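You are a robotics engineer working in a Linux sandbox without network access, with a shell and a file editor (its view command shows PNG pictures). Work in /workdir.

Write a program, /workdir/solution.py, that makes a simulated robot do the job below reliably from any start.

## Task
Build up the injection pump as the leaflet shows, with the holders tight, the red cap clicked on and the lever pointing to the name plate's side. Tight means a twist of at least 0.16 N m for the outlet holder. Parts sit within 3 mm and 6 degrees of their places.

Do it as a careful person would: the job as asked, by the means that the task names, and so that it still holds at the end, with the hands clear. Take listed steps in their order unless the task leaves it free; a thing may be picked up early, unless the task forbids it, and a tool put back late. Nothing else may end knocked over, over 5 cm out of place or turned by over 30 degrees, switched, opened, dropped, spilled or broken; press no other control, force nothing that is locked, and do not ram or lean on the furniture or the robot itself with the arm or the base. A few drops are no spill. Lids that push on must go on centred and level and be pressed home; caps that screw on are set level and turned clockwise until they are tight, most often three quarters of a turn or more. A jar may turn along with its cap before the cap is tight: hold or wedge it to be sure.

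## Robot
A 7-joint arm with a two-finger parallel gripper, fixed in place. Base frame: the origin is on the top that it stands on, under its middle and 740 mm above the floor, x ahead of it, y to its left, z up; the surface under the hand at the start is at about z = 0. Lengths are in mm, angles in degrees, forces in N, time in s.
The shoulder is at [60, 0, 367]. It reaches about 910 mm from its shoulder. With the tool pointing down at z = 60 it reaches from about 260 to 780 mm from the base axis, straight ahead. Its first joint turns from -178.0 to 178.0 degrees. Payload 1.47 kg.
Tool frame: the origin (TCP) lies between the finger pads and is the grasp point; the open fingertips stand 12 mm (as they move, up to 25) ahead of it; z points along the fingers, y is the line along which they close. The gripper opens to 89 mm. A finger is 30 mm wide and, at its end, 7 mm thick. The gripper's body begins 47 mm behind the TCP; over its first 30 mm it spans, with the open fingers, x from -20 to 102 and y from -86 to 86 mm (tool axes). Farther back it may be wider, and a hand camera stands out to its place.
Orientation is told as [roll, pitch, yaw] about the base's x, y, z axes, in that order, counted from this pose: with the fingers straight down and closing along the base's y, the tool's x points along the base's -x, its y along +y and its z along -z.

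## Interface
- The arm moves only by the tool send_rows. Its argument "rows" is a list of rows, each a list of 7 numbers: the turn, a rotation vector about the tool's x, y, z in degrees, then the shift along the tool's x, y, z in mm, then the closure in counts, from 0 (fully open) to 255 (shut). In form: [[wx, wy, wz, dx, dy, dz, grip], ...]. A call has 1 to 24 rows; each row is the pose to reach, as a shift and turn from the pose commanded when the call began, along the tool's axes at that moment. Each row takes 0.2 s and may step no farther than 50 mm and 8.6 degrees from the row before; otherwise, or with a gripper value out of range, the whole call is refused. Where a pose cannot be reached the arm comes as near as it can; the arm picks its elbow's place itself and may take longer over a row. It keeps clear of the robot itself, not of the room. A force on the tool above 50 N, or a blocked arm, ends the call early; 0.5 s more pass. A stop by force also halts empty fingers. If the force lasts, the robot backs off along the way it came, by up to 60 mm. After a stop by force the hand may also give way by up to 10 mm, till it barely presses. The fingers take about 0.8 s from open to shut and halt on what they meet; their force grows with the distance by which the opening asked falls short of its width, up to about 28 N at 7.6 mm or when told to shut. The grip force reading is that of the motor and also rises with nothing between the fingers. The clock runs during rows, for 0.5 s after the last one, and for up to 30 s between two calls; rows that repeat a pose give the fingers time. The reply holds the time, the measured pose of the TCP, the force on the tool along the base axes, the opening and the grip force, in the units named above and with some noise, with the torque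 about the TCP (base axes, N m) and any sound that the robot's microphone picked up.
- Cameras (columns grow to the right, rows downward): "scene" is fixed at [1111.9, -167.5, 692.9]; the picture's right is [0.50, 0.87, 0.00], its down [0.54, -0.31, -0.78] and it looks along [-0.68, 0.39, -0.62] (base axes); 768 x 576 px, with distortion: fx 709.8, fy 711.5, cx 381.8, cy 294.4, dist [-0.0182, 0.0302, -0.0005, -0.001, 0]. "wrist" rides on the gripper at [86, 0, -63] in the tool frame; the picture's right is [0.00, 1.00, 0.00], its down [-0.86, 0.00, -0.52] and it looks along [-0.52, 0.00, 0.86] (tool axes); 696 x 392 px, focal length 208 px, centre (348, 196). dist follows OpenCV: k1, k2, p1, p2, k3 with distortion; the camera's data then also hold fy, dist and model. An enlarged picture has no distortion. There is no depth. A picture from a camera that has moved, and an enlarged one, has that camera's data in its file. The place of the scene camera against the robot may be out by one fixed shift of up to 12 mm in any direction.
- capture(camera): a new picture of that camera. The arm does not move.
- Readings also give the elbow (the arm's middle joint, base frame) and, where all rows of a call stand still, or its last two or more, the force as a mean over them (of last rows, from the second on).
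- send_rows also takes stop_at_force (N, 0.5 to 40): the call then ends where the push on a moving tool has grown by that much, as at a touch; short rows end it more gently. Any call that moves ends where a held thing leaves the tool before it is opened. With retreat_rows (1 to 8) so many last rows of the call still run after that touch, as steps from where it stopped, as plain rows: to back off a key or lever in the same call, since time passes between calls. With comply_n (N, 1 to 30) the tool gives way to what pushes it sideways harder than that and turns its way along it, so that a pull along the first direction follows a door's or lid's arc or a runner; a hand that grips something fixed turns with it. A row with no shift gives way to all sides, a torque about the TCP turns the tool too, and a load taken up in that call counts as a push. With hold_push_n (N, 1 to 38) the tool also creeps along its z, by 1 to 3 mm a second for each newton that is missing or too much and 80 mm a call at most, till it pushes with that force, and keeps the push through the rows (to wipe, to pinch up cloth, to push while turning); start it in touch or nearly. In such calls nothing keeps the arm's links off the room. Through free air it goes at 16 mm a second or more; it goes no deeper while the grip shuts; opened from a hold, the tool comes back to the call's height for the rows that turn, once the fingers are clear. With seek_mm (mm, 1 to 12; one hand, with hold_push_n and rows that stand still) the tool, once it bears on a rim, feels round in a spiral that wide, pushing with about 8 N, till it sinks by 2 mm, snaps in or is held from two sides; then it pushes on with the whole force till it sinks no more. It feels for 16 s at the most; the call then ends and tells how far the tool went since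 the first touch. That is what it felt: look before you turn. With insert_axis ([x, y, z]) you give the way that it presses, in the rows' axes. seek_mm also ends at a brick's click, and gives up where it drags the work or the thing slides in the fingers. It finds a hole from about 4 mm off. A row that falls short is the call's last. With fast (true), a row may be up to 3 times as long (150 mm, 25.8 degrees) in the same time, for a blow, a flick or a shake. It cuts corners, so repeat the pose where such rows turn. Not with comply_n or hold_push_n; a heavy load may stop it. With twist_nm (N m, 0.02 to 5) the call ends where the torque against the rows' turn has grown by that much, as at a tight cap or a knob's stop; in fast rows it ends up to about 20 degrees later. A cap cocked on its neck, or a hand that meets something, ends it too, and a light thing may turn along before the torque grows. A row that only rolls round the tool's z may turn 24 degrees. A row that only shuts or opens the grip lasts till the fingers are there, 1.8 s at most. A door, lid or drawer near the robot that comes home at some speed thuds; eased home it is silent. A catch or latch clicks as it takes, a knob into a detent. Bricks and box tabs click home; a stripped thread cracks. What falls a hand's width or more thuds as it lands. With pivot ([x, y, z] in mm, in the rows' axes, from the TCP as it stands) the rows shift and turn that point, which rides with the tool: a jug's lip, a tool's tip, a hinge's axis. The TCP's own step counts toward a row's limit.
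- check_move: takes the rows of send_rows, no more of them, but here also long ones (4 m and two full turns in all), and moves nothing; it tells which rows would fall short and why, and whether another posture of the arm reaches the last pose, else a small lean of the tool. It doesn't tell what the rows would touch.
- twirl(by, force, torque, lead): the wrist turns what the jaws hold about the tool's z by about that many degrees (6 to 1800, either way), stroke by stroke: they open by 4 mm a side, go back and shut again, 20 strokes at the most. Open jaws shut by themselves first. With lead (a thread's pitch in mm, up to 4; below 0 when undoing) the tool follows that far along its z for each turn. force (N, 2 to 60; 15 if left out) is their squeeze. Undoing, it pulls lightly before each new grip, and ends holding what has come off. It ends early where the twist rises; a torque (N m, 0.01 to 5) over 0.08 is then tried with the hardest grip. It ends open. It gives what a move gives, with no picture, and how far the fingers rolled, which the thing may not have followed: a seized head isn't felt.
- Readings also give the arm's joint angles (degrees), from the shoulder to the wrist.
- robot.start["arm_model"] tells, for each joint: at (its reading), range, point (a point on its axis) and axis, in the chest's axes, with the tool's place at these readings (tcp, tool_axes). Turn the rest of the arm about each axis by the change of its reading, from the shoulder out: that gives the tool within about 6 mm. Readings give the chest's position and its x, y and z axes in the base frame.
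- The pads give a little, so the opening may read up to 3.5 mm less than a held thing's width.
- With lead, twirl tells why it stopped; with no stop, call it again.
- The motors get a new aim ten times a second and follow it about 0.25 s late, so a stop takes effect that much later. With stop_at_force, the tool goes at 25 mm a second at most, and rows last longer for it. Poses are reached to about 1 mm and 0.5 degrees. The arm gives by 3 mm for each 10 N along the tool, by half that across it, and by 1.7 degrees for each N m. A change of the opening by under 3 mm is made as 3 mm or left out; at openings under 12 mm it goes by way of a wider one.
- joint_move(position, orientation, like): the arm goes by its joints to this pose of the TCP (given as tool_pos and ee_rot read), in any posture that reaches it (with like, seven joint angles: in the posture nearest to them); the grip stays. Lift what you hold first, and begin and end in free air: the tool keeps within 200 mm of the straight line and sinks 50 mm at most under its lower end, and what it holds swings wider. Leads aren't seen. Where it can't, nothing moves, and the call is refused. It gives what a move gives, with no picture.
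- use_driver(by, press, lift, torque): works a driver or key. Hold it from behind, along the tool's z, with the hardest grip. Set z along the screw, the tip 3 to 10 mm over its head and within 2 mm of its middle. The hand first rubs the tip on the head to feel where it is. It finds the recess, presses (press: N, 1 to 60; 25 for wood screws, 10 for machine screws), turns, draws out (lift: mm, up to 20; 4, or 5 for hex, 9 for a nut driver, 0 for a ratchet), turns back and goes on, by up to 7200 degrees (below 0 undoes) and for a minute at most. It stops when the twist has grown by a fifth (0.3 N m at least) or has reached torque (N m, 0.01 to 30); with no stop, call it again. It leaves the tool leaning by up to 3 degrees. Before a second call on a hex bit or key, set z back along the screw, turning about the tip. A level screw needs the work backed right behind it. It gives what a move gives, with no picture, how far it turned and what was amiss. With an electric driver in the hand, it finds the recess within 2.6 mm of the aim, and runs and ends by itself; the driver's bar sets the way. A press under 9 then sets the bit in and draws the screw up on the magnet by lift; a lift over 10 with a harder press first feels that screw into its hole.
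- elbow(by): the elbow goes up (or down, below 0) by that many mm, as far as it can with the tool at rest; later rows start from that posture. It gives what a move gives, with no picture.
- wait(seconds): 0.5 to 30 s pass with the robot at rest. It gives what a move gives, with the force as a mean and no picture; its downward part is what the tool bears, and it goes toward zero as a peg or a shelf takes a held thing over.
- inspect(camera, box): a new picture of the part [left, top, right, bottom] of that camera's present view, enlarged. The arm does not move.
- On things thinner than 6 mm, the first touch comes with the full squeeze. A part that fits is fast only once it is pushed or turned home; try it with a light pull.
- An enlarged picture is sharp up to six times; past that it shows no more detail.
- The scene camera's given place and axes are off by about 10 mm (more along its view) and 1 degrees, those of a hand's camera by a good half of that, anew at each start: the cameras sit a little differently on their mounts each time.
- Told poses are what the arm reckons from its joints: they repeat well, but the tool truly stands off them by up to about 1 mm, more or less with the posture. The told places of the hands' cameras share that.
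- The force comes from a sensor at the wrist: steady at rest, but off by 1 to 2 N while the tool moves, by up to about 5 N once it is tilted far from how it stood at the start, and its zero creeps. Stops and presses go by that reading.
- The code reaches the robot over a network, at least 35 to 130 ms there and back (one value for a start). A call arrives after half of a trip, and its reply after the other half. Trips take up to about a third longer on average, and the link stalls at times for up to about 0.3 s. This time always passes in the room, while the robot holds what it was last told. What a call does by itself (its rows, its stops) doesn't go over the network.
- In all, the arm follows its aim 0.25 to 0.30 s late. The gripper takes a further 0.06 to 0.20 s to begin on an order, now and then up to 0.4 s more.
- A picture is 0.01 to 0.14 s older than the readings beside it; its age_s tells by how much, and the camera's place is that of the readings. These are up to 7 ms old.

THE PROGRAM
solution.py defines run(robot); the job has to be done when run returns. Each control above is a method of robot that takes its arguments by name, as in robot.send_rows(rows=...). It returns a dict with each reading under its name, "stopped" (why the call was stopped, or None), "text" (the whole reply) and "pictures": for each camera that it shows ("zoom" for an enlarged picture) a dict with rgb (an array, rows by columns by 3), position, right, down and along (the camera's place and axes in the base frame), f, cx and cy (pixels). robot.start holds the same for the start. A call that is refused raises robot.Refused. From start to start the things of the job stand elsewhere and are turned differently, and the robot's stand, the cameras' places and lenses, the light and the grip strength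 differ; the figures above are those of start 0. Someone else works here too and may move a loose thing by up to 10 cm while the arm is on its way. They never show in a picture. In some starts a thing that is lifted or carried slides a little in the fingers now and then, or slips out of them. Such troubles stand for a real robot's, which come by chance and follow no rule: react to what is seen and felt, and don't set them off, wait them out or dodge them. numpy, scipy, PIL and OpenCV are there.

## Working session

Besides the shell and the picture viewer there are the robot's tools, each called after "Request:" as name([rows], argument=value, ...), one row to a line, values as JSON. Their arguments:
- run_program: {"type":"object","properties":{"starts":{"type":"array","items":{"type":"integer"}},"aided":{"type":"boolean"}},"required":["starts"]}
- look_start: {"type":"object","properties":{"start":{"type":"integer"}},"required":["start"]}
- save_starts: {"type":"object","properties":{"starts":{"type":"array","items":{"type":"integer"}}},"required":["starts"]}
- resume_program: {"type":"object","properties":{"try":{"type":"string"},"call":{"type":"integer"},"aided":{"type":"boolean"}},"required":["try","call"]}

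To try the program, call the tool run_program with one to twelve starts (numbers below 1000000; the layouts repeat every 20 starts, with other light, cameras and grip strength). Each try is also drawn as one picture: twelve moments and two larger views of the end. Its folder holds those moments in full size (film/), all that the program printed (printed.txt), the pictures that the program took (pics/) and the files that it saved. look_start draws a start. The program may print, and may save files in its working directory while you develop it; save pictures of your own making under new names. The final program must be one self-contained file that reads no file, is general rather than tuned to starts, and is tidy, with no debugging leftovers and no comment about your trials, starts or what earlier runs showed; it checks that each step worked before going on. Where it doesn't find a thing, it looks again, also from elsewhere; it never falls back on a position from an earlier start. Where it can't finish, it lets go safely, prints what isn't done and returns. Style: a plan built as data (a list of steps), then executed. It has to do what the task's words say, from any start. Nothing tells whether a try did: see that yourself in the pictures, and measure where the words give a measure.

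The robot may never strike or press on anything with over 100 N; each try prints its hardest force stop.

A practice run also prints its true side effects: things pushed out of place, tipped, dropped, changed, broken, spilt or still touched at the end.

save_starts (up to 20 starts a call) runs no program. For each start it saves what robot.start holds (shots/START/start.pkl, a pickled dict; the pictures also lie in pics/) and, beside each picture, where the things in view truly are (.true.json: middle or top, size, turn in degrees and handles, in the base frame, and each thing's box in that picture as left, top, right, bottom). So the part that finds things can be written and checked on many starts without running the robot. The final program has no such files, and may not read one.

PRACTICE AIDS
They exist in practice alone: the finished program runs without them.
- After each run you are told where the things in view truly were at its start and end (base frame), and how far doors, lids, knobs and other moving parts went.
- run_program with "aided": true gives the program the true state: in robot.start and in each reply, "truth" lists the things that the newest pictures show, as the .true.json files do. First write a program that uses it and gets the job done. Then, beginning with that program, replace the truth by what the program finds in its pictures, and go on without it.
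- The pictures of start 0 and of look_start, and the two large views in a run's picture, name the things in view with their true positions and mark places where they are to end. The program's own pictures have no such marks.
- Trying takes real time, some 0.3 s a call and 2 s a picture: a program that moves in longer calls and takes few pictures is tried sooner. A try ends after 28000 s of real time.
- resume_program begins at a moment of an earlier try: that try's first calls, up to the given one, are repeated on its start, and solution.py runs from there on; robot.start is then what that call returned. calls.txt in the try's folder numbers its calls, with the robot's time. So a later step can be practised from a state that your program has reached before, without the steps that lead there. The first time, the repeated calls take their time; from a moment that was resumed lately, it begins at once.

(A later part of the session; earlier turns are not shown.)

```bash
cd /workdir && cat src/i_fitter.py
```

```text
# ---------------------------------------------------------- doing the job

class Handler:
    """Takes parts and puts them down."""

    def __init__(self, bench):
        self.bench, self.arm, self.camera = bench, bench.arm, bench.camera
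        self.planner = Planner(bench)
        self.held_width, self.block_moved = None, False
        self.chance = np.random.default_rng(0)

    def reach(self, approach):
        """Takes the tool to the place above a working pose."""
        if not self.arm.travel(approach.above, approach.posture):
            self.planner.failed.append((approach.tool, np.inf))
            raise Trouble("no way leads there")

    def descend(self, tool):
        """Brings the empty hand down to a working pose, and gives up at a touch."""
        start = self.arm.pose
        for height, stride in ((8, 10), (0, 2)):
            goal = moved(tool, height * way_up(tool))
            if self.arm.line(goal, stride, stop_at_force=10) and norm(between(self.arm.pose, tool)[:3]) > 2.5:
                self.planner.failed.append((tool, 5))
                self.arm.line(start)
                raise Trouble("the hand met something on its way down")
            if not self.arm.reading["stopped"]:
                self.arm.trim(goal)

    def leave(self, opening, rise):
        """Lets go and draws the hand up."""
        self.arm.held = None
        self.arm.grip(opening)
        self.arm.line(moved(self.arm.pose, rise * way_up(self.arm.pose)), 10)

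    def grips_well(self):
        return -4.5 < self.arm.reading["grip_width"] - self.held_width < 2

    def check_grip(self):
        if not self.grips_well():
            raise Trouble("the part is not in the hand")

    def take(self, part, approach, width):
        """Takes a part; tells whether it did, which it does not where things have moved."""
        bench, hold = self.bench, inv(part.pose) @ approach.tool
        self.arm.grip(approach.opening)
        self.reach(approach)
        if not bench.measure(part):
            bench.loose.remove(part)
            bench.look_for_missing(part.middle)
            return False
        tool = part.pose @ hold
        if self.planner.gaps(tool[None], width, approach.opening, LIFT, bench.obstacles(but=part)).min() < LEAST_GAP:
            return False
        self.descend(tool)
        self.arm.grip(0)
        bench.loose.remove(part)
        self.arm.held, self.held_width = replace(part, pose=inv(self.arm.pose) @ part.pose), width
        self.arm.held.pose = moved(self.arm.held.pose, (0, (inv(hold) - self.arm.held.pose)[1, 3], 0))
        note("grip", width, self.arm.reading["grip_width"], between(self.arm.pose, tool))  #DBG
        self.check_grip()
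        if self.arm.line(moved(self.arm.pose, LIFT * way_up(tool)), 8, stop_at_force=25, comply_n=3):
            self.leave(approach.opening, LIFT)
            raise Trouble("the part did not come up with the hand")
        self.check_grip()
        return True

    def bring(self, goal):
        """Carries the held part to above the goal; gives the approach and the pose that it will give the part."""
        arm = self.arm
        for _ in range(6):
            planned = arm.held.pose
            approach, = self.planner.deliveries(arm.held.kind, inv(planned)[None], self.held_width, goal)
            if not approach:
                break
            note("bring %.1f tilt %.0f" % (approach.cost, angle(approach.tool[:3, 2], -UP)), approach.posture.round())  #DBG
            if not arm.travel(approach.above, approach.posture):
                self.planner.failed.append((approach.tool, np.inf))
                continue
            self.check_grip()
            if not self.bench.measure_load():
                raise Trouble("the part has shifted in the hand")
            aim = approach.tool @ planned
            tool = aim @ inv(arm.held.pose)
            gaps = self.planner.gaps(tool[None], self.held_width, approach.opening, goal.rise, self.bench.obstacles())
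            if gaps.min() > LEAST_GAP and norm(between(tool, approach.tool)[3:]) < 12:
                return approach, aim
        raise Trouble("the part cannot be put in place as it is held")

    def lower(self, aim, start, force=8.0):
        """Lowers the held part toward a pose, gently from the height start; gives the height that is left."""
        tool = aim @ inv(self.arm.held.pose)
        if not self.arm.line(moved(tool, start * UP), 8, stop_at_force=force):
            self.arm.trim(moved(tool, start * UP))
            self.arm.line(tool, 2, stop_at_force=force, comply_n=2)
        self.check_grip()
        note("lower", (self.arm.reading["stopped"] or "")[:30], self.arm.pose[:3, 3] - tool[:3, 3], self.arm.reading["contact_force"])  #DBG
        return self.arm.pose[2, 3] - tool[2, 3]

    def set_down(self, goal):
        """Puts the held part on the bench and looks how it has come to rest."""
        approach, aim = self.bring(goal)
        self.lower(aim, 8, force=5)
        part = self.arm.held
        self.leave(approach.opening, approach.rise)
        part.pose = grounded(part.shape, aim)
        self.bench.loose.append(part)
        self.bench.examine(part)

    def resting_poses(self, kind, *others):
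        """Poses for a part on free spots of the bench, each way of lying or standing in turn."""
        spots = list(self.bench.free_spots())[:2]
        for pose in [kind.rests[0], *(rest for rest in kind.rests[1:] if abs(rest[2, 2]) < 0.7), *others]:
            spins = range(0, 360 if kind.shows_turn(pose) else 1, 45)
            for spot in spots:
                yield from spun(kind.shape, moved(pose, (spot - Thing(kind.shape, pose).middle) * (1, 1, 0)), spins)

    def plan_relay(self, part, goal):
        """A place on the bench to take a part to: one from which it can go on to the goal, else a more upright one."""
        moves, poses = {}, self.resting_poses(part.kind, grounded(part.shape, part.pose))
        for drops, (number, pose) in product(((0,), (7, 13)), enumerate(poses)):
            stop = Goal([pose], drops)
            if number not in moves and (pickup := self.planner.pickup(part, stop)):
                if self.planner.pickup(replace(part, pose=pose), goal, without=part):
                    return part, pickup, stop
                moves[number] = pose[2, 2] - max(drops) / 40 + self.chance.uniform(0, 0.2), (part, pickup, stop)
        return best_of(moves.values())[1]

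    def neighbours(self, part):
        """The other parts that lie near it on the bench, the nearest first."""
        others = sorted(self.bench.loose, key=lambda other: norm(other.middle - part.middle))[1:]
        return [other for other in others if norm(other.middle - part.middle) < 130 and other.middle[2] < 35]

    def plan_clearing(self, part):
        """A way to take a neighbour of the part out of its way."""
        for other in self.neighbours(part):
            stop = Goal(list(self.resting_poses(other.kind))[:8])
            if pickup := stop.poses and self.planner.pickup(other, stop):
                return other, pickup, stop

    def plan_move(self, parts, goal):
        """The next part to move, how to take it and where it goes: to the goal if that can be."""
        self.planner.ruled_out.clear()
        for part in parts:
            pickup = self.planner.pickup(part, goal)
            if pickup:
                return part, pickup, goal
        for part in parts:
            move = self.plan_relay(part, goal) or self.plan_clearing(part)
            if move:
                return move

    def slide(self, approach, stroke, press=0):
        """Makes a stroke along the bench with the fingertips, which may press on what is under them."""
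        arm = self.arm
        note("drag", press, stroke.round(), approach.tool[:3, 3], approach.tool[:3, 2])  #DBG
        self.planner.slid.append(stroke)
        arm.grip(approach.opening)
        self.reach(approach)
        self.descend(moved(approach.tool, (10 if press else 0) * UP))
        if press:
            arm.line(moved(approach.tool, -12 * UP), 2, stop_at_force=0.8 * press)
            arm.send([np.zeros(6)] * 8, hold_push_n=press, insert_axis=arm.downward)
        arm.line(moved(arm.pose, stroke), 2, stop_at_force=press + 15)
        note("dragged", arm.pose[:3, 3] - approach.tool[:3, 3], arm.reading["contact_force"], arm.reading["stopped"])  #DBG
        self.leave(approach.opening, LIFT)
        arm.grip(FULL_OPENING / 2)

    def make_room(self, parts):
        """Slides one of the parts, which cannot be gripped where they are, or what hems it in.

        The block is moved once at most.
        """
        for part in parts + self.neighbours(parts[0]):
            if not self.block_moved and (sweep := self.planner.push_block(part)):
                self.slide(*sweep)
                self.block_moved = True
                return self.bench.survey()
            if sweep := self.planner.drag(part):
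                self.slide(*sweep, press=14 if part.kind.heavy else 6)
                self.bench.loose.remove(part)
                return self.bench.look_for_missing(part.middle + sweep[1] / 2)
        raise Trouble(f"the {parts[0].kind.name} cannot be gripped where it is")

    def fetch(self, kind, goal):
        """Ends with a part of this kind in the hand, held so that it can be taken to the goal.

        With each move that this takes, it makes do with less room at the goal.
        """
        for moves in range(10):
            goal.spare = 0.8 ** moves
            parts = [part for part in self.bench.loose if part.kind is kind]
            if not parts:
                raise Trouble(f"no {kind.name} is to be seen")
            move = self.plan_move(sorted(parts, key=lambda part: abs(norm(part.middle[:2]) - 480)), goal)
            if not move:
                self.make_room(parts)
                continue
            part, pickup, stop = move
            note("take", part.kind.name, part.middle.round(), "direct" if stop is goal else "RELAY", "cost %.1f tilt %.0f/%.0f w%.0f" % (pickup[0].cost, angle(pickup[0].tool[:3, 2], -UP), angle(pickup[0].tool[:3, 2], -part.pose[:3, 2]), pickup[1]))  #DBG
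            if self.take(part, *pickup):
                if stop is goal:
                    return
                self.set_down(stop)
        raise Trouble(f"the {kind.name} could not be taken")

    def free_hand(self):
        """Leaves the hand empty and above the bench, with any part that it held put down."""
        arm = self.arm
        if arm.held and self.grips_well():
            poses = list(self.resting_poses(arm.held.kind))
            try:
                return self.set_down(Goal(poses[::max(1, len(poses) // 12)], (0, 6)))
            except Trouble:
                if self.grips_well():
                    arm.line(moved(arm.pose, -arm.pose[2, 3] * UP), 8, stop_at_force=5)
        if arm.held:
            self.leave(arm.width + 8, 50)


class Fitter(Handler):
    """Carries out the steps of the plan."""
    HOLDER_TORQUE = 0.25
    PLAY = 2.3  # a part that is seen less than this above its place is in it
    ATTEMPTS = 6

    def __init__(self, bench):
        super().__init__(bench)
        self.done = set()

    def feel_in(self, aim):
        """Feels for the seat with a part that has met its rim; gives the height that is left."""
        arm = self.arm
        arm.send([np.zeros(6)] * 6, hold_push_n=6, seek_mm=3, insert_axis=arm.downward)
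        self.check_grip()
        note("seek", arm.reading["stopped"], (arm.pose @ arm.held.pose)[:3, 3] - aim[:3, 3])  #DBG
        self.bench.measure_load()
        return (arm.pose @ arm.held.pose)[2, 3] - aim[2, 3]

    def insert(self, step, goal):
        """Sets the held part into its seat and lets go of it."""
        kind, bench = step.kind, self.bench
        seat = bench.pump.pose @ step.seat
        for _ in range(4):
            approach, aim = self.bring(goal)
            drop = aim[2, 3] - seat[2, 3]
            aim = bench.pump_from_here(seat[:3, 3] + kind.entry * UP) @ inv(bench.pump.pose) @ aim
            if self.lower(aim, kind.entry + 4 - drop) < 2.5 or self.feel_in(aim) + drop < max(kind.drops) + 2.5:
                return self.leave(approach.opening, max(approach.rise, 60))
            self.arm.line(moved(self.arm.pose, (approach.above[2, 3] - self.arm.pose[2, 3]) * UP), 8)
        raise Trouble(f"the {kind.name} does not go in")

    def look_at_seat(self, step):
        """How surely the step's part shows in its seat from here, and its pose in the seat's axes."""
        kind, bench = step.kind, self.bench
        seat = bench.pump_from_here((bench.pump.pose @ step.seat)[:3, 3] + kind.entry * UP) @ step.seat
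        view = self.camera.picture(seat[:3, 3] + (kind.shape.high[2] - 8) * UP, 32)
        covers, fits = bench.covers(but=bench.fitted.get(step)), []
        heights = np.r_[0, np.arange(-10 if kind.heavy else -3, min(kind.entry, 18), 0.5)]
        for rises, leans, doubt in (([0], [0], 0), (heights, [0], 0), (heights, steps_to(12, 3), 0.08)):
            poses = about_middle(kind.shape, seat, twist(grid([0], [0], rises, leans, leans, [0])))
            guess = likeliest(view, kind.shape, poses, covers)
            share, pose = refine([view], kind.shape, guess, (0.7, 0.7, 1, 1.5, 1.5, 2), covers)
            fits.append((share - doubt, pose))
        share, pose = best_of(fits)
        seen = evidence(view, Thing(kind.shape, pose, kind), covers)
        note("seated %.2f" % share, between(seat, pose), "e %.2f c %.2f slant %.0f" % (seen.edges, seen.colour, angle(view.eye - seat[:3, 3], UP)))  #DBG
        if seen.colour < 0.15 or seen.edges < 0.35 or norm(between(seat, pose)[:2]) > 4:
            share = 0
        return share * min(1, angle(view.eye - seat[:3, 3], UP) / 18), inv(seat) @ pose

    def face_seat(self, step):
        spot = self.bench.at(*step.seat[:3, 3] + 30 * UP)
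        if not self.camera.face(spot, 230, slants=(34, 48, 22), side=-self.bench.pump.pose[:3, 1]):
            raise Trouble("the pump cannot be looked over")

    def book(self, step, share, offset):
        """Books the step's part as it was seen in its seat, or as missing there."""
        bench = self.bench
        bench.fitted.pop(step, None)
        if share > 0.5:
            offset = shift(z=offset[2, 3]) if angle(offset[:3, 2], UP) < 4 else offset
            part = bench.fitted[step] = Thing(step.kind.shape, bench.pump.pose @ step.seat @ offset, step.kind)
            bench.loose = [other for other in bench.loose if norm(other.middle - part.middle) > 10]
        if share <= 0.5 or not self.is_home(step):
            self.done.discard(step)

    def check_seat(self, step):
        """Looks at the step's part from here, and from the side where that leaves a doubt."""
        looks = [self.look_at_seat(step)]
        if looks[0][0] < 0.68:
            self.face_seat(step)
            looks.append(self.look_at_seat(step))
        self.book(step, *best_of(looks))

    def height(self, step):
        """How far any of the step's part stands above where the plan sets it."""
        if step not in self.bench.fitted:
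            raise Trouble(f"the {step.kind.name} is not in its seat")
        points, seat = step.kind.shape.surface(), self.bench.pump.pose @ step.seat
        return (carry(self.bench.fitted[step].pose, points) - carry(seat, points))[:, 2].max()

    def is_home(self, step):
        return self.height(step) < (-5 if step.finish == "tighten" else self.PLAY)

    def work_on_top(self, step, depth, width):
        """Takes the tool above a part in its seat; gives the approach that puts the fingertips at a depth."""
        top = self.bench.pump.pose @ step.seat @ shift(z=step.kind.shape.high[2] - depth + fingertip(width))
        tools = np.array([top @ turn("z", spin) @ FINGERS_DOWN for spin in range(0, 360, 30)])
        approach, = self.planner.approaches(tools[None], 0, width, 45, self.bench.fitted[step])
        if not approach:
            raise Trouble(f"the top of the {step.kind.name} is out of reach")
        self.reach(approach)
        return approach

    def press(self, step, force):
        """Pushes a part home with the shut fingertips, till it clicks or bears the force."""
        arm, height = self.arm, self.height(step)
        arm.grip(0)
        approach = self.work_on_top(step, -height, 0)
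        tool = self.bench.pump_from_here(approach.tool[:3, 3]) @ inv(self.bench.pump.pose) @ approach.tool
        self.descend(moved(tool, 4 * UP))
        for depth in (height + 0.35 * force, height + 0.6 * force):
            stopped = arm.line(moved(tool, -depth * UP), 1, stop_at_force=force)
            note("press", arm.pose[:3, 3] - tool[:3, 3], arm.reading["contact_force"], stopped, arm.reading.get("heard"))  #DBG
            if stopped or "snap" in str(arm.reading.get("heard")):
                break
        arm.line(moved(tool, 55 * UP), 10)
        arm.grip(50)
        self.check_seat(step)

    def tighten(self, step):
        """Screws a holder down by its hexagon."""
        height = self.height(step)
        self.arm.grip(44)
        approach = self.work_on_top(step, 32 - height, 33)
        self.descend(self.bench.pump_from_here(approach.tool[:3, 3]) @ inv(self.bench.pump.pose) @ approach.tool)
        for _ in range(3):
            reply = self.arm.call("twirl", by=1800, force=25, torque=self.HOLDER_TORQUE, lead=1.5)
            note("twirl", reply["stopped"], reply["fingers rolled"], reply["strokes"], reply["torque"])  #DBG
            if reply["stopped"]:
                break
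        self.leave(44, 70)
        self.check_seat(step)
        if "torque" not in (reply["stopped"] or ""):
            raise Trouble("the holder does not get tight")

    def place(self, step):
        kind, seat = step.kind, self.bench.pump.pose @ step.seat
        goal = Goal([seat], kind.drops, kind.entry + 22)
        self.fetch(kind, goal)
        self.insert(step, goal)
        self.check_seat(step)

    def carry_out(self, step):
        """Fits the step's part; one that sticks above its place is taken out and set in again."""
        for _ in range(3):
            if step not in self.bench.fitted:
                self.place(step)
            if step.finish == "press" or self.height(step) >= self.PLAY:
                self.press(step, 40 if step.finish == "press" else 15)
            if self.height(step) < self.PLAY:
                break
            self.bench.loose.append(self.bench.fitted.pop(step))
        if step.finish == "tighten":
            self.tighten(step)
        if not self.is_home(step):
            raise Trouble(f"the {step.kind.name} is not home")
        self.done.add(step)
        self.planner = Planner(self.bench)

    def review(self):
        """Looks the pump over: is the topmost part in each place still there, or the next one there already?"""
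        bench = self.bench
        for place in sorted({tuple(step.seat[:2, 3]) for step in PLAN}):
            stack = [step for step in PLAN if tuple(step.seat[:2, 3]) == place]
            count = sum(step in bench.fitted for step in stack)
            self.face_seat(stack[max(count - 1, 0)])
            for step in stack[:count + 1][::-1]:
                self.book(step, *self.look_at_seat(step))
                if step in bench.fitted:
                    break

    def recover(self):
        """After a trouble: frees the hand and finds out anew where things are."""
        where = self.arm.pose[:3, 3] * (1, 1, 0)
        self.free_hand()
        if distance([self.bench.pump], where + 30 * UP, far=100) < 60:
            self.review()
        self.bench.look_for_missing(where)

    def next_step(self):
        return next((step for step in PLAN if step not in self.done), None)

    def work(self):
        """Carries out the steps in their order; one that goes wrong is tried again."""
        troubles, troubled = dict.fromkeys(PLAN, 0), False
        while (step := self.next_step()) and troubles[step] < self.ATTEMPTS:
            try:
                if not self.bench.block:
                    self.bench.explore()
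                elif troubled:
                    self.recover()
                else:
                    note("==", step.name, "t=%.0f" % self.arm.reading["time"])  #DBG
                    snap(self)  #DBG
                    self.carry_out(step)
                if not self.next_step():
                    self.review()
                troubled = False
            except (Trouble, self.arm.robot.Refused) as trouble:
                print(f"{step.name}: {trouble}")
                note("TROUBLE", trouble)  #DBG
                troubles[step] += 1
                troubled = True


def run(robot):
    fitter = Fitter(Bench(robot))
    fitter.work()
    fitter.free_hand()
    undone = [step.name for step in PLAN if step not in fitter.done]
    print(f"Not done: {', '.join(undone)}." if undone else "The pump is built up.")
```

```bash
cd /workdir && cat src/g_bench.py
```

```text
# --------------------------------------------- what is where on the bench

UNKNOWN_ROOM = Thing(Shape(Box((-1500, 1500), (-1500, 1500), (-500, 270))), np.eye(4))
AT_REST = (1, 1, 0.5, 0.5, 0.5, 2)  # the leeway of a part that has been found
SURVEY_ROUNDS = [  # places in the pump's axes, and the slants to see them from
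    (grid([-170, 15, 200, 385], [-270, -80, 110], [20])[[0, 1, 2, 5, 4, 3, 6, 7, 8, 11, 10, 9]], (0, 17, 34)),
    (grid([-150, -40, 110, 290, 400], [-350, -180, 0, 120, 250], [20]), (25, 34, 0))]


def spun(shape, pose, degrees):
    return about_middle(shape, pose, [turn("z", value) for value in degrees])


def grounded(shape, pose):
    return moved(pose, -carry(pose, shape.surface())[:, 2].min() * UP)


class Bench:
    """Finds the things on the bench and keeps track of them."""

    def __init__(self, robot):
        self.arm = Arm(robot, self.obstacles)
        self.camera = Camera(self.arm)
        self.scenery = [UNKNOWN_ROOM]
        self.pump = self.block = self.leaflet = None
        self.loose, self.fitted = [], {}
        self.marks = []  # size and place of what showed on the bench and fitted no part

    def obstacles(self, but=None):
        things = [STAND, *self.scenery, self.pump, self.block, self.leaflet, *self.loose, *self.fitted.values()]
        return [thing for thing in things if thing and thing is not but]

    def covers(self, but=None):
        """What may stand in front of a thing in a picture."""
        carried = [Thing(fingers(self.arm.width), np.eye(4)), self.arm.held]
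        return ([thing for thing in self.obstacles(but) if thing is not UNKNOWN_ROOM]
                + [replace(thing, pose=self.arm.pose @ thing.pose) for thing in carried if thing and thing is not but])

    def at(self, *place):
        """A point given in the pump's axes."""
        return self.pump.pose[:3] @ (*place, 1)

    def spot_pump(self):
        """The pump's rough pose."""
        picture = self.arm.robot.capture(camera="scene")["pictures"]["scene"]
        for spot in green_spots(View(picture, camera_pose(picture))):
            if not self.camera.face(spot, 340):
                continue
            view, pose = self.camera.picture(spot, 260), shift(*spot[:2])
            for spins, reach in ((range(0, 360, 5), 110), (range(-9, 10, 3), 30), (range(-4, 5, 2), 12)):
                score, pose = search(view, PUMP, spun(PUMP, pose, spins), reach, 3.0)
            if score > 0.35:
                return pose
        raise Trouble("the pump is nowhere to be seen")

    def sight_pump(self, pose, rough):
        """The share of the pump's edges that were found from here, and its pose as it appears."""
        if rough:
            view = self.camera.picture(Thing(PUMP, pose).middle, 170)
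            _, pose = search(view, PUMP, [pose], 40, 2.5)
            ray = unit(view.eye - Thing(PUMP_MARKS, pose).middle)
            guesses = [search(view, PUMP_MARKS, spun(PUMP, moved(pose, step * ray), range(-3, 4)), 8, 1.0)[1]
                       for step in range(-28, 29, 4)]
            _, pose = best_of(refine([view], PUMP, guess, (5, 5, 5, 0.4, 0.4, 1), reaches=(3, 2.5, 2, 1.5))
                              for guess in guesses)
        places = carry(pose, np.array([(-85, 0, 88), (29, 0, 102), (128, 0, 78)], float))
        views = [self.camera.picture(place, 44) for place in places]
        guesses = [search(views[1], PUMP_MARKS, [moved(pose, rise * UP)], 4, 0.5)[1] for rise in (-3, 0, 3)]
        return best_of(refine(views, PUMP, guess, (3, 3, 5, 1, 1, 1)) for guess in guesses + [pose])

    def find_pump(self):
        """Finds the pump, and from several views of it also how the wrist camera sits on its mount."""
        pose, sights, tried = self.spot_pump(), [], []
        for slant in (0, 0, 30, 30, 30, 0, 15, 30, 15, 0):
            if not self.camera.face(pose[:3] @ (8, 0, 85, 1), 300 + 2 * slant, unlike=tried, slants=(slant, 15)):
                continue
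            tried.append(self.arm.pose)
            rough = len(sights) < 2
            share, seen = best_of(self.sight_pump(pose @ turn("z", way), rough) for way in ((0, 180) if rough else [0]))
            note("pump %.2f" % share)  #DBG
            if share > 0.6:
                sights.append((share, self.arm.pose, inv(self.arm.pose @ self.camera.mount) @ seen))
                pose, disagreement = self.camera.calibrate(*list(zip(*sights))[1:])
                if disagreement > 0.45:
                    sights.pop(np.argmin([sight[0] for sight in sights]))
                elif len(sights) == 5:
                    self.pump = Thing(PUMP, pose)
                    return
        raise Trouble("the pump could not be measured")

    def find_leaflet(self):
        for away in (520, 450, 600):
            middle = self.at(30, 230, 135)
            if not self.camera.face(middle, away, slants=(38, 25), side=-self.pump.pose[:3, 1]):
                continue
            view = self.camera.picture(middle, 0.63 * away)
            feet = [self.pump.pose @ shift(x, y) @ SHEET_LEAN for x, y in grid(range(-50, 111, 40), range(90, 211, 30))]
            _, pose = best_of(search(view, SHEET, spun(SHEET, foot, range(-14, 15, 2)), 25, 4.0) for foot in feet)
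            score, pose = search(view, SHEET, spun(SHEET, pose, range(-2, 3)), 12, 3.0)
            note("leaflet %.2f" % score)  #DBG
            if score > 0.7:
                self.leaflet = Thing(SHEET_AND_PROP, pose)
                return
        raise Trouble("the leaflet is nowhere to be seen")

    def find_block(self):
        """Finds the block and the valves and springs that still stand on it."""
        for x, y in ((300, -25), (300, -170), (330, 110), (120, -200)):
            pose = self.pump.pose @ shift(x, y)
            if not self.camera.face(pose[:3, 3], 420, [STAND]):
                continue
            view = self.camera.picture(pose[:3, 3], 230)
            for spins, reach in ((range(0, 360, 4), 140), ((-3, -1.5, 0, 1.5, 3, 177, 178.5, 180, 181.5, 183), 15)):
                score, pose = search(view, BLOCK, spun(BLOCK, pose, spins), reach, 2.0, WOOD)
            view = self.camera.picture(Thing(BLOCK, pose).middle, 125)
            share, pose = refine([view], BLOCK, pose, (4, 4, 0.1, 0.05, 0.05, 2), reaches=(4, 2.5, 1.5, 1))
            note("block %.2f %.2f" % (score, share))  #DBG
            if score > 0.7 and share > 0.5:
                self.block = Thing(BLOCK, pose)
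                return self.take_stock(view)
        raise Trouble("the parts block is nowhere to be seen")

    def take_stock(self, view):
        """Adds the valves and springs that show in their places on the block."""
        for kind, place in STATIONS:
            part = Thing(kind.shape, self.block.pose @ place, kind)
            seen = evidence(view, part, self.covers())
            new = all(norm(part.middle - other.middle) > 10 for other in self.loose)
            if new and seen.edges > 0.4 and seen.colour > 0.25:
                self.loose.append(part)

    def missing(self):
        """The kinds of which fewer parts are known than the plan needs."""
        known = [part.kind for part in (*self.loose, *self.fitted.values())]
        return [kind for kind in KINDS if known.count(kind) < sum(step.kind is kind for step in PLAN)]

    def guesses(self, view, pixel, kind, floor):
        """The poses in which a part at rest on a floor best explains the picture round a pixel, and their odds."""
        for number, rest in enumerate(kind.rests):
            pose, radius = moved(rest, floor * UP), kind.shape.radius
            middle = Thing(kind.shape, pose).middle
            pose = moved(pose, view.onto(pixel, middle) - middle)
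            coarse, *colour = (0.8, kind.accent.tint, kind.accent.shape) if kind.accent else (1.5, kind.tint)
            for spins, reach, cell in ((np.arange(0, 360, 170 / radius), radius, coarse), (range(-6, 7, 2), 4, 0.8)):
                poses = spun(kind.shape, pose, spins if kind.shows_turn(rest) else [0])
                score, pose = search(view, kind.shape, poses, reach, cell, *colour)
                if score < 0.45:
                    break
            else:
                for way_round in spun(kind.shape, pose, (0, 180) if kind.shows_turn(rest) else [0]):
                    yield way_round, kind.odds if number else 1.0

    def fits_in(self, part):
        """Whether a part could be there without cutting into anything; there is room under the leaflet."""
        body = carry(part.pose, part.shape.surface()) + 2 * UP
        gaps = np.minimum(distance(self.covers(but=self.leaflet), body), distance([self.leaflet], body) + 6)
        return gaps.min() > -3 and np.mean(gaps < 1) < 0.15

    def identify(self, view, point, floor=0.0, kinds=KINDS):
        """The part that best explains what shows at a point, if there is one."""
        candidates, covers = [], self.covers()
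        for kind in kinds:
            ticks = steps_to(max(20, kind.shape.radius), 1)
            if (likeness(view.colours((point + grid(ticks, ticks, [0]))[None]), kind.tint) > 0.5).sum() < 35:
                continue
            for guess, odds in self.guesses(view, view.project(point), kind, floor):
                _, pose = refine([view], kind.shape, guess, (2, 2, 0.3, 0.5, 0.5, 4), covers, reaches=(2, 1.5, 1))
                part = Thing(kind.shape, pose, kind)
                seen = evidence(view, part, covers)
                if kind.accent:
                    accent = evidence(view, Thing(kind.accent.shape, pose, kind.accent), covers + [part])
                    side_on = norm(np.cross(pose[:3, 2], unit(view.eye - point))) ** 2
                    seen.edges += 0.7 * (accent.colour - 0.33) * side_on
                if seen.edges > 0.38 and seen.shown > 0.5 and seen.colour > 0.18 and self.fits_in(part):
                    share, _ = refine([view], kind.shape, pose, AT_REST, covers)
                    weight = odds * share ** 3 * (seen.edges - 0.38) * seen.length * np.sqrt(seen.colour)
                    weight *= 1 if kind in self.missing() else 0.4
                    LOG.append((point, part, seen, True, weight))  #DBG
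                    candidates.append((weight, part))
        return best_of(candidates)[1]

    def measure(self, part):
        """Corrects a loose part's pose from close by; tells whether it is still there."""
        view, covers = self.camera.picture(part.middle, part.shape.radius + 10), self.covers(but=part)
        changes = twist(grid(steps_to(4, 0.6), steps_to(4, 0.6), [0], [0], [0], steps_to(4, 2)))
        guess = likeliest(view, part.shape, about_middle(part.shape, part.pose, changes), covers)
        share, pose = refine([view], part.shape, guess, AT_REST, covers)
        note("measure %.2f" % share, between(part.pose, pose))  #DBG
        if share > 0.45:
            part.pose = pose
        return share > 0.45

    def measure_load(self):
        """Corrects the pose of the held part, which may have slid or swung between the pads; tells if it was seen."""
        arm, shape, free = self.arm, self.arm.held.shape, 0.01 if self.arm.held.kind.coiled else 1
        view = self.camera.picture(carry(arm.pose, arm.held.middle[None])[0], shape.radius + 20)
        pads, covers = arm.pose @ shift(z=fingertip(arm.width) - 10), self.covers(but=arm.held)

        def fit(pose, slide, wobble, doubt):
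            slides = steps_to(slide, 0.5 + slide / 36)
            changes = twist(grid(slides, [0], slides, [0], steps_to(wobble * free, 2.4), [0]))
            guess = likeliest(view, shape, about_middle(shape, pose, changes, pads), covers)
            share, pose = refine([view], shape, guess, (1.2, 0.4, 1.2, 0.5 * free, 2 * free, free), covers, pads)
            return share - doubt, pose

        taken = arm.pose @ arm.held.pose
        share, pose = best_of([fit(taken, 0, 0, 0), fit(taken, 4, 5, 0.08)])
        if share < 0.66:
            swung = [fit(pads @ turn("y", swing) @ inv(pads) @ taken, 18, 3, 0) for swing in steps_to(84 * free, 7)]
            likely = [fit(guess, 4, 5, 0.16) for _, guess in sorted(swung, key=lambda each: -each[0])[:4]]
            share, pose = best_of([(share, pose), *likely])
        note("load", np.array([share, share]), between(taken, pose))  #DBG
        if share > 0.35:
            arm.held.pose = inv(arm.pose) @ pose
        return share > 0.35

    def pump_from_here(self, place):
        """The pump's pose as it is seen round a place on it, which takes out the arm's error in this posture."""
        parts = [Placed(piece, inv(self.pump.pose) @ part.pose) for part in self.fitted.values()
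                 for piece in part.shape.pieces]
        others = [thing for thing in self.covers(but=self.pump) if thing not in self.fitted.values()]
        view = self.camera.picture(place, 70)
        share, pose = refine([view], Shape(*PUMP.pieces, *parts), self.pump.pose, (1, 1, 0.7, 0.05, 0.05, 0.1), others)
        note("pump %.2f" % share, between(self.pump.pose, pose))  #DBG
        return pose if share > 0.4 else self.pump.pose

    def free_spots(self):
        """Places on the bench with room round them, those that are handy and far from its edge first."""
        places = grid(range(-160, 361, 20), range(-340, 61, 20), [0])
        to_edge = np.minimum(places - BENCH_TOP.low, BENCH_TOP.high - places)[:, :2].min(1)
        spots = carry(self.pump.pose, places)
        room = distance(self.obstacles(), spots + 5 * UP, far=130)
        costs = abs(norm(spots[:, :2], axis=1) - 480) / 3 - room - np.minimum(to_edge, 200) / 2
        costs[room <= 65] = np.inf
        while np.isfinite(costs.min()):
            spot = spots[costs.argmin()]
            costs[norm(spots - spot, axis=1) < 120] = np.inf
            yield spot

    def forget_gone(self, view, parts):
        for part in parts:
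            covers = self.covers(but=part)
            _, pose = refine([view], part.shape, part.pose, AT_REST, covers, reaches=(2, 1.5, 1))
            seen = evidence(view, replace(part, pose=pose), covers)
            if seen.shown > 0.6 and (seen.edges < 0.25 or seen.colour < 0.05):
                self.loose.remove(part)

    def scan(self, view, spot, radius, on_block=False):
        """Adds the parts that show round a spot, on the bench or on the block."""
        floor, ticks = BLOCK.high[2] if on_block else 0, np.arange(-radius, radius, 0.8)
        places = (spot * (1, 1, 0) + grid(ticks, ticks, [floor + 10])).reshape(len(ticks), -1, 3)
        plan, below = view.colours(places), view.onto(view.project(places), floor * UP)
        if on_block:
            unexplained = (likeness(plan, WOOD) < 0.3) & (distance([self.block], below - 15 * UP) < -2)
        else:
            past_edge = BENCH_TOP.distance(carry(inv(self.pump.pose), below) - 15 * UP)
            edges = norm(edge_directions(plan - cv2.GaussianBlur(plan, (0, 0), 3)), axis=-1)
            unexplained = (edges > 0.6) & (past_edge < -4)
            for vivid in (kind.tint for kind in self.missing() if norm(kind.tint) > 0.5):
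                unexplained |= (likeness(plan, vivid) > 0.5) & (abs(past_edge) < 14)
        unexplained &= view.shows(places, border=14)
        explained = self.covers(but=self.block if on_block else None)
        for _ in range(12):
            unexplained &= cv2.dilate(view.colours(places, view.silhouettes(explained)), np.ones((11, 11))) == 0
            _, amount, _, (column, row) = cv2.minMaxLoc(cv2.GaussianBlur(unexplained.astype(np.float32), (0, 0), 10))
            if amount < 0.05:
                break
            part = self.identify(view, places[row, column], floor, self.missing() if on_block else KINDS)
            explained = [part] if part else []
            self.loose += explained
            self.marks += [] if part or on_block else [(amount, places[row, column])]
            unexplained &= norm(places - places[row, column], axis=-1) > 16

    def look_around(self, spot, radius=135, slants=(0, 17, 34)):
        """Brings the list of loose parts up to date round a spot."""
        while distance([STAND], spot * (1, 1, 0) + 85 * UP) < 25:
            spot = spot + 10 * unit(self.pump.pose[:3, 3] - spot) * (1, 1, 0)
        if self.camera.face(spot, 420, [STAND], slants=slants):
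            view = self.camera.picture(spot, radius)
            self.forget_gone(view, [part for part in self.loose if norm((part.middle - spot)[:2]) < radius])
            self.scan(view, spot, radius)
            if VALVE in self.missing() or SPRING in self.missing():
                self.take_stock(view)

    def look_at_block(self):
        if self.camera.face(self.block.middle, 380, [STAND]):
            view = self.camera.picture(self.block.middle, 125)
            self.take_stock(view)
            self.scan(view, self.block.middle, 125, on_block=True)

    def examine(self, part):
        """Looks at a part from close by, to be sure of what it is and how it lies."""
        floor = BLOCK.high[2] if part.middle[2] > BLOCK.high[2] else 0
        in_view = self.camera.face(part.middle, 250, self.obstacles(but=part), slants=(30, 45, 17, 0))
        self.loose.remove(part)
        if in_view:
            found = self.identify(self.camera.picture(part.middle, 70), part.middle, floor)
        else:
            found = part if part.kind in self.missing() else None
        note("examine", part.kind.name, part.middle.round(), "%.0f" % angle(part.pose[:3, 2], UP), "->", found and (found.kind.name, "%.0f" % angle(found.pose[:3, 2], UP), (found.middle - part.middle).round(1)), "" if in_view else "NOVIEW")  #DBG
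        self.loose += [found] if found else []
        self.marks += [] if found or floor else [(1, part.middle)]

    def examine_new(self, known):
        """Examines the parts that are not among the known ones, unless they stand in their places on the block."""
        places = np.array([(self.block.pose @ place)[:3, 3] for _, place in STATIONS])
        for part in self.loose[::-1]:
            if part not in known and norm(places - part.pose[:3, 3], axis=1).min() > 2:
                self.examine(part)
        self.examine_marks()

    def examine_marks(self):
        """While parts are missing, looks from close by at the largest marks that fitted no part."""
        places, self.marks = [place for _, place in sorted(self.marks, key=lambda mark: -mark[0])], []
        for _ in range(8):
            places = [place for place in places if distance(self.loose, place) > 8]
            if not places or not self.missing():
                break
            spot, places = places[0], [place for place in places if norm(place - places[0]) > 25]
            if self.camera.face(spot, 240, self.obstacles(), slants=(17, 0, 30, 45)):
                found = self.identify(self.camera.picture(spot, 70), spot, kinds=self.missing())
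                note("mark", spot.round(), found and (found.kind.name, found.middle.round()))  #DBG
                self.loose += [found] if found else []

    @contextmanager
    def from_high_up(self):
        """Keeps the arm above everything while it is not known where things are."""
        self.arm.climb(310)
        self.scenery.append(UNKNOWN_ROOM)
        try:
            yield
        finally:
            self.scenery.remove(UNKNOWN_ROOM)

    def survey(self):
        """Forgets the loose things and finds them anew; looks again from elsewhere while any is missing."""
        with self.from_high_up():
            self.loose, self.block = [], None
            self.find_leaflet()
            self.find_block()
        for again, (spots, slants) in enumerate(SURVEY_ROUNDS):
            known = list(self.loose)
            with self.from_high_up():
                if again:
                    self.look_at_block()
                for spot in carry(self.pump.pose, spots):
                    if self.missing() or not again:
                        self.look_around(spot, slants=slants)
            self.examine_new(known)
            if not self.missing():
                return

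    def look_for_missing(self, spot):
        """Looks for missing parts, first round a spot and then everywhere."""
        known = list(self.loose)
        self.look_around(spot, radius=150)
        if self.missing() and norm(spot - self.block.middle) < 220:
            self.look_at_block()
        self.examine_new(known)
        if self.missing():
            self.survey()

    def explore(self):
        """Finds whatever has not been found yet. The pump counts as found once the leaflet shows beside it."""
        if not self.leaflet:
            self.pump, self.scenery = None, [UNKNOWN_ROOM]
            self.find_pump()
            self.camera.balance(carry(self.pump.pose, grid(range(-100, 150, 5), range(-170, -65, 5), [0]))[None])
            self.scenery = [Thing(NEIGHBOUR, self.pump.pose)]
        self.survey()
```

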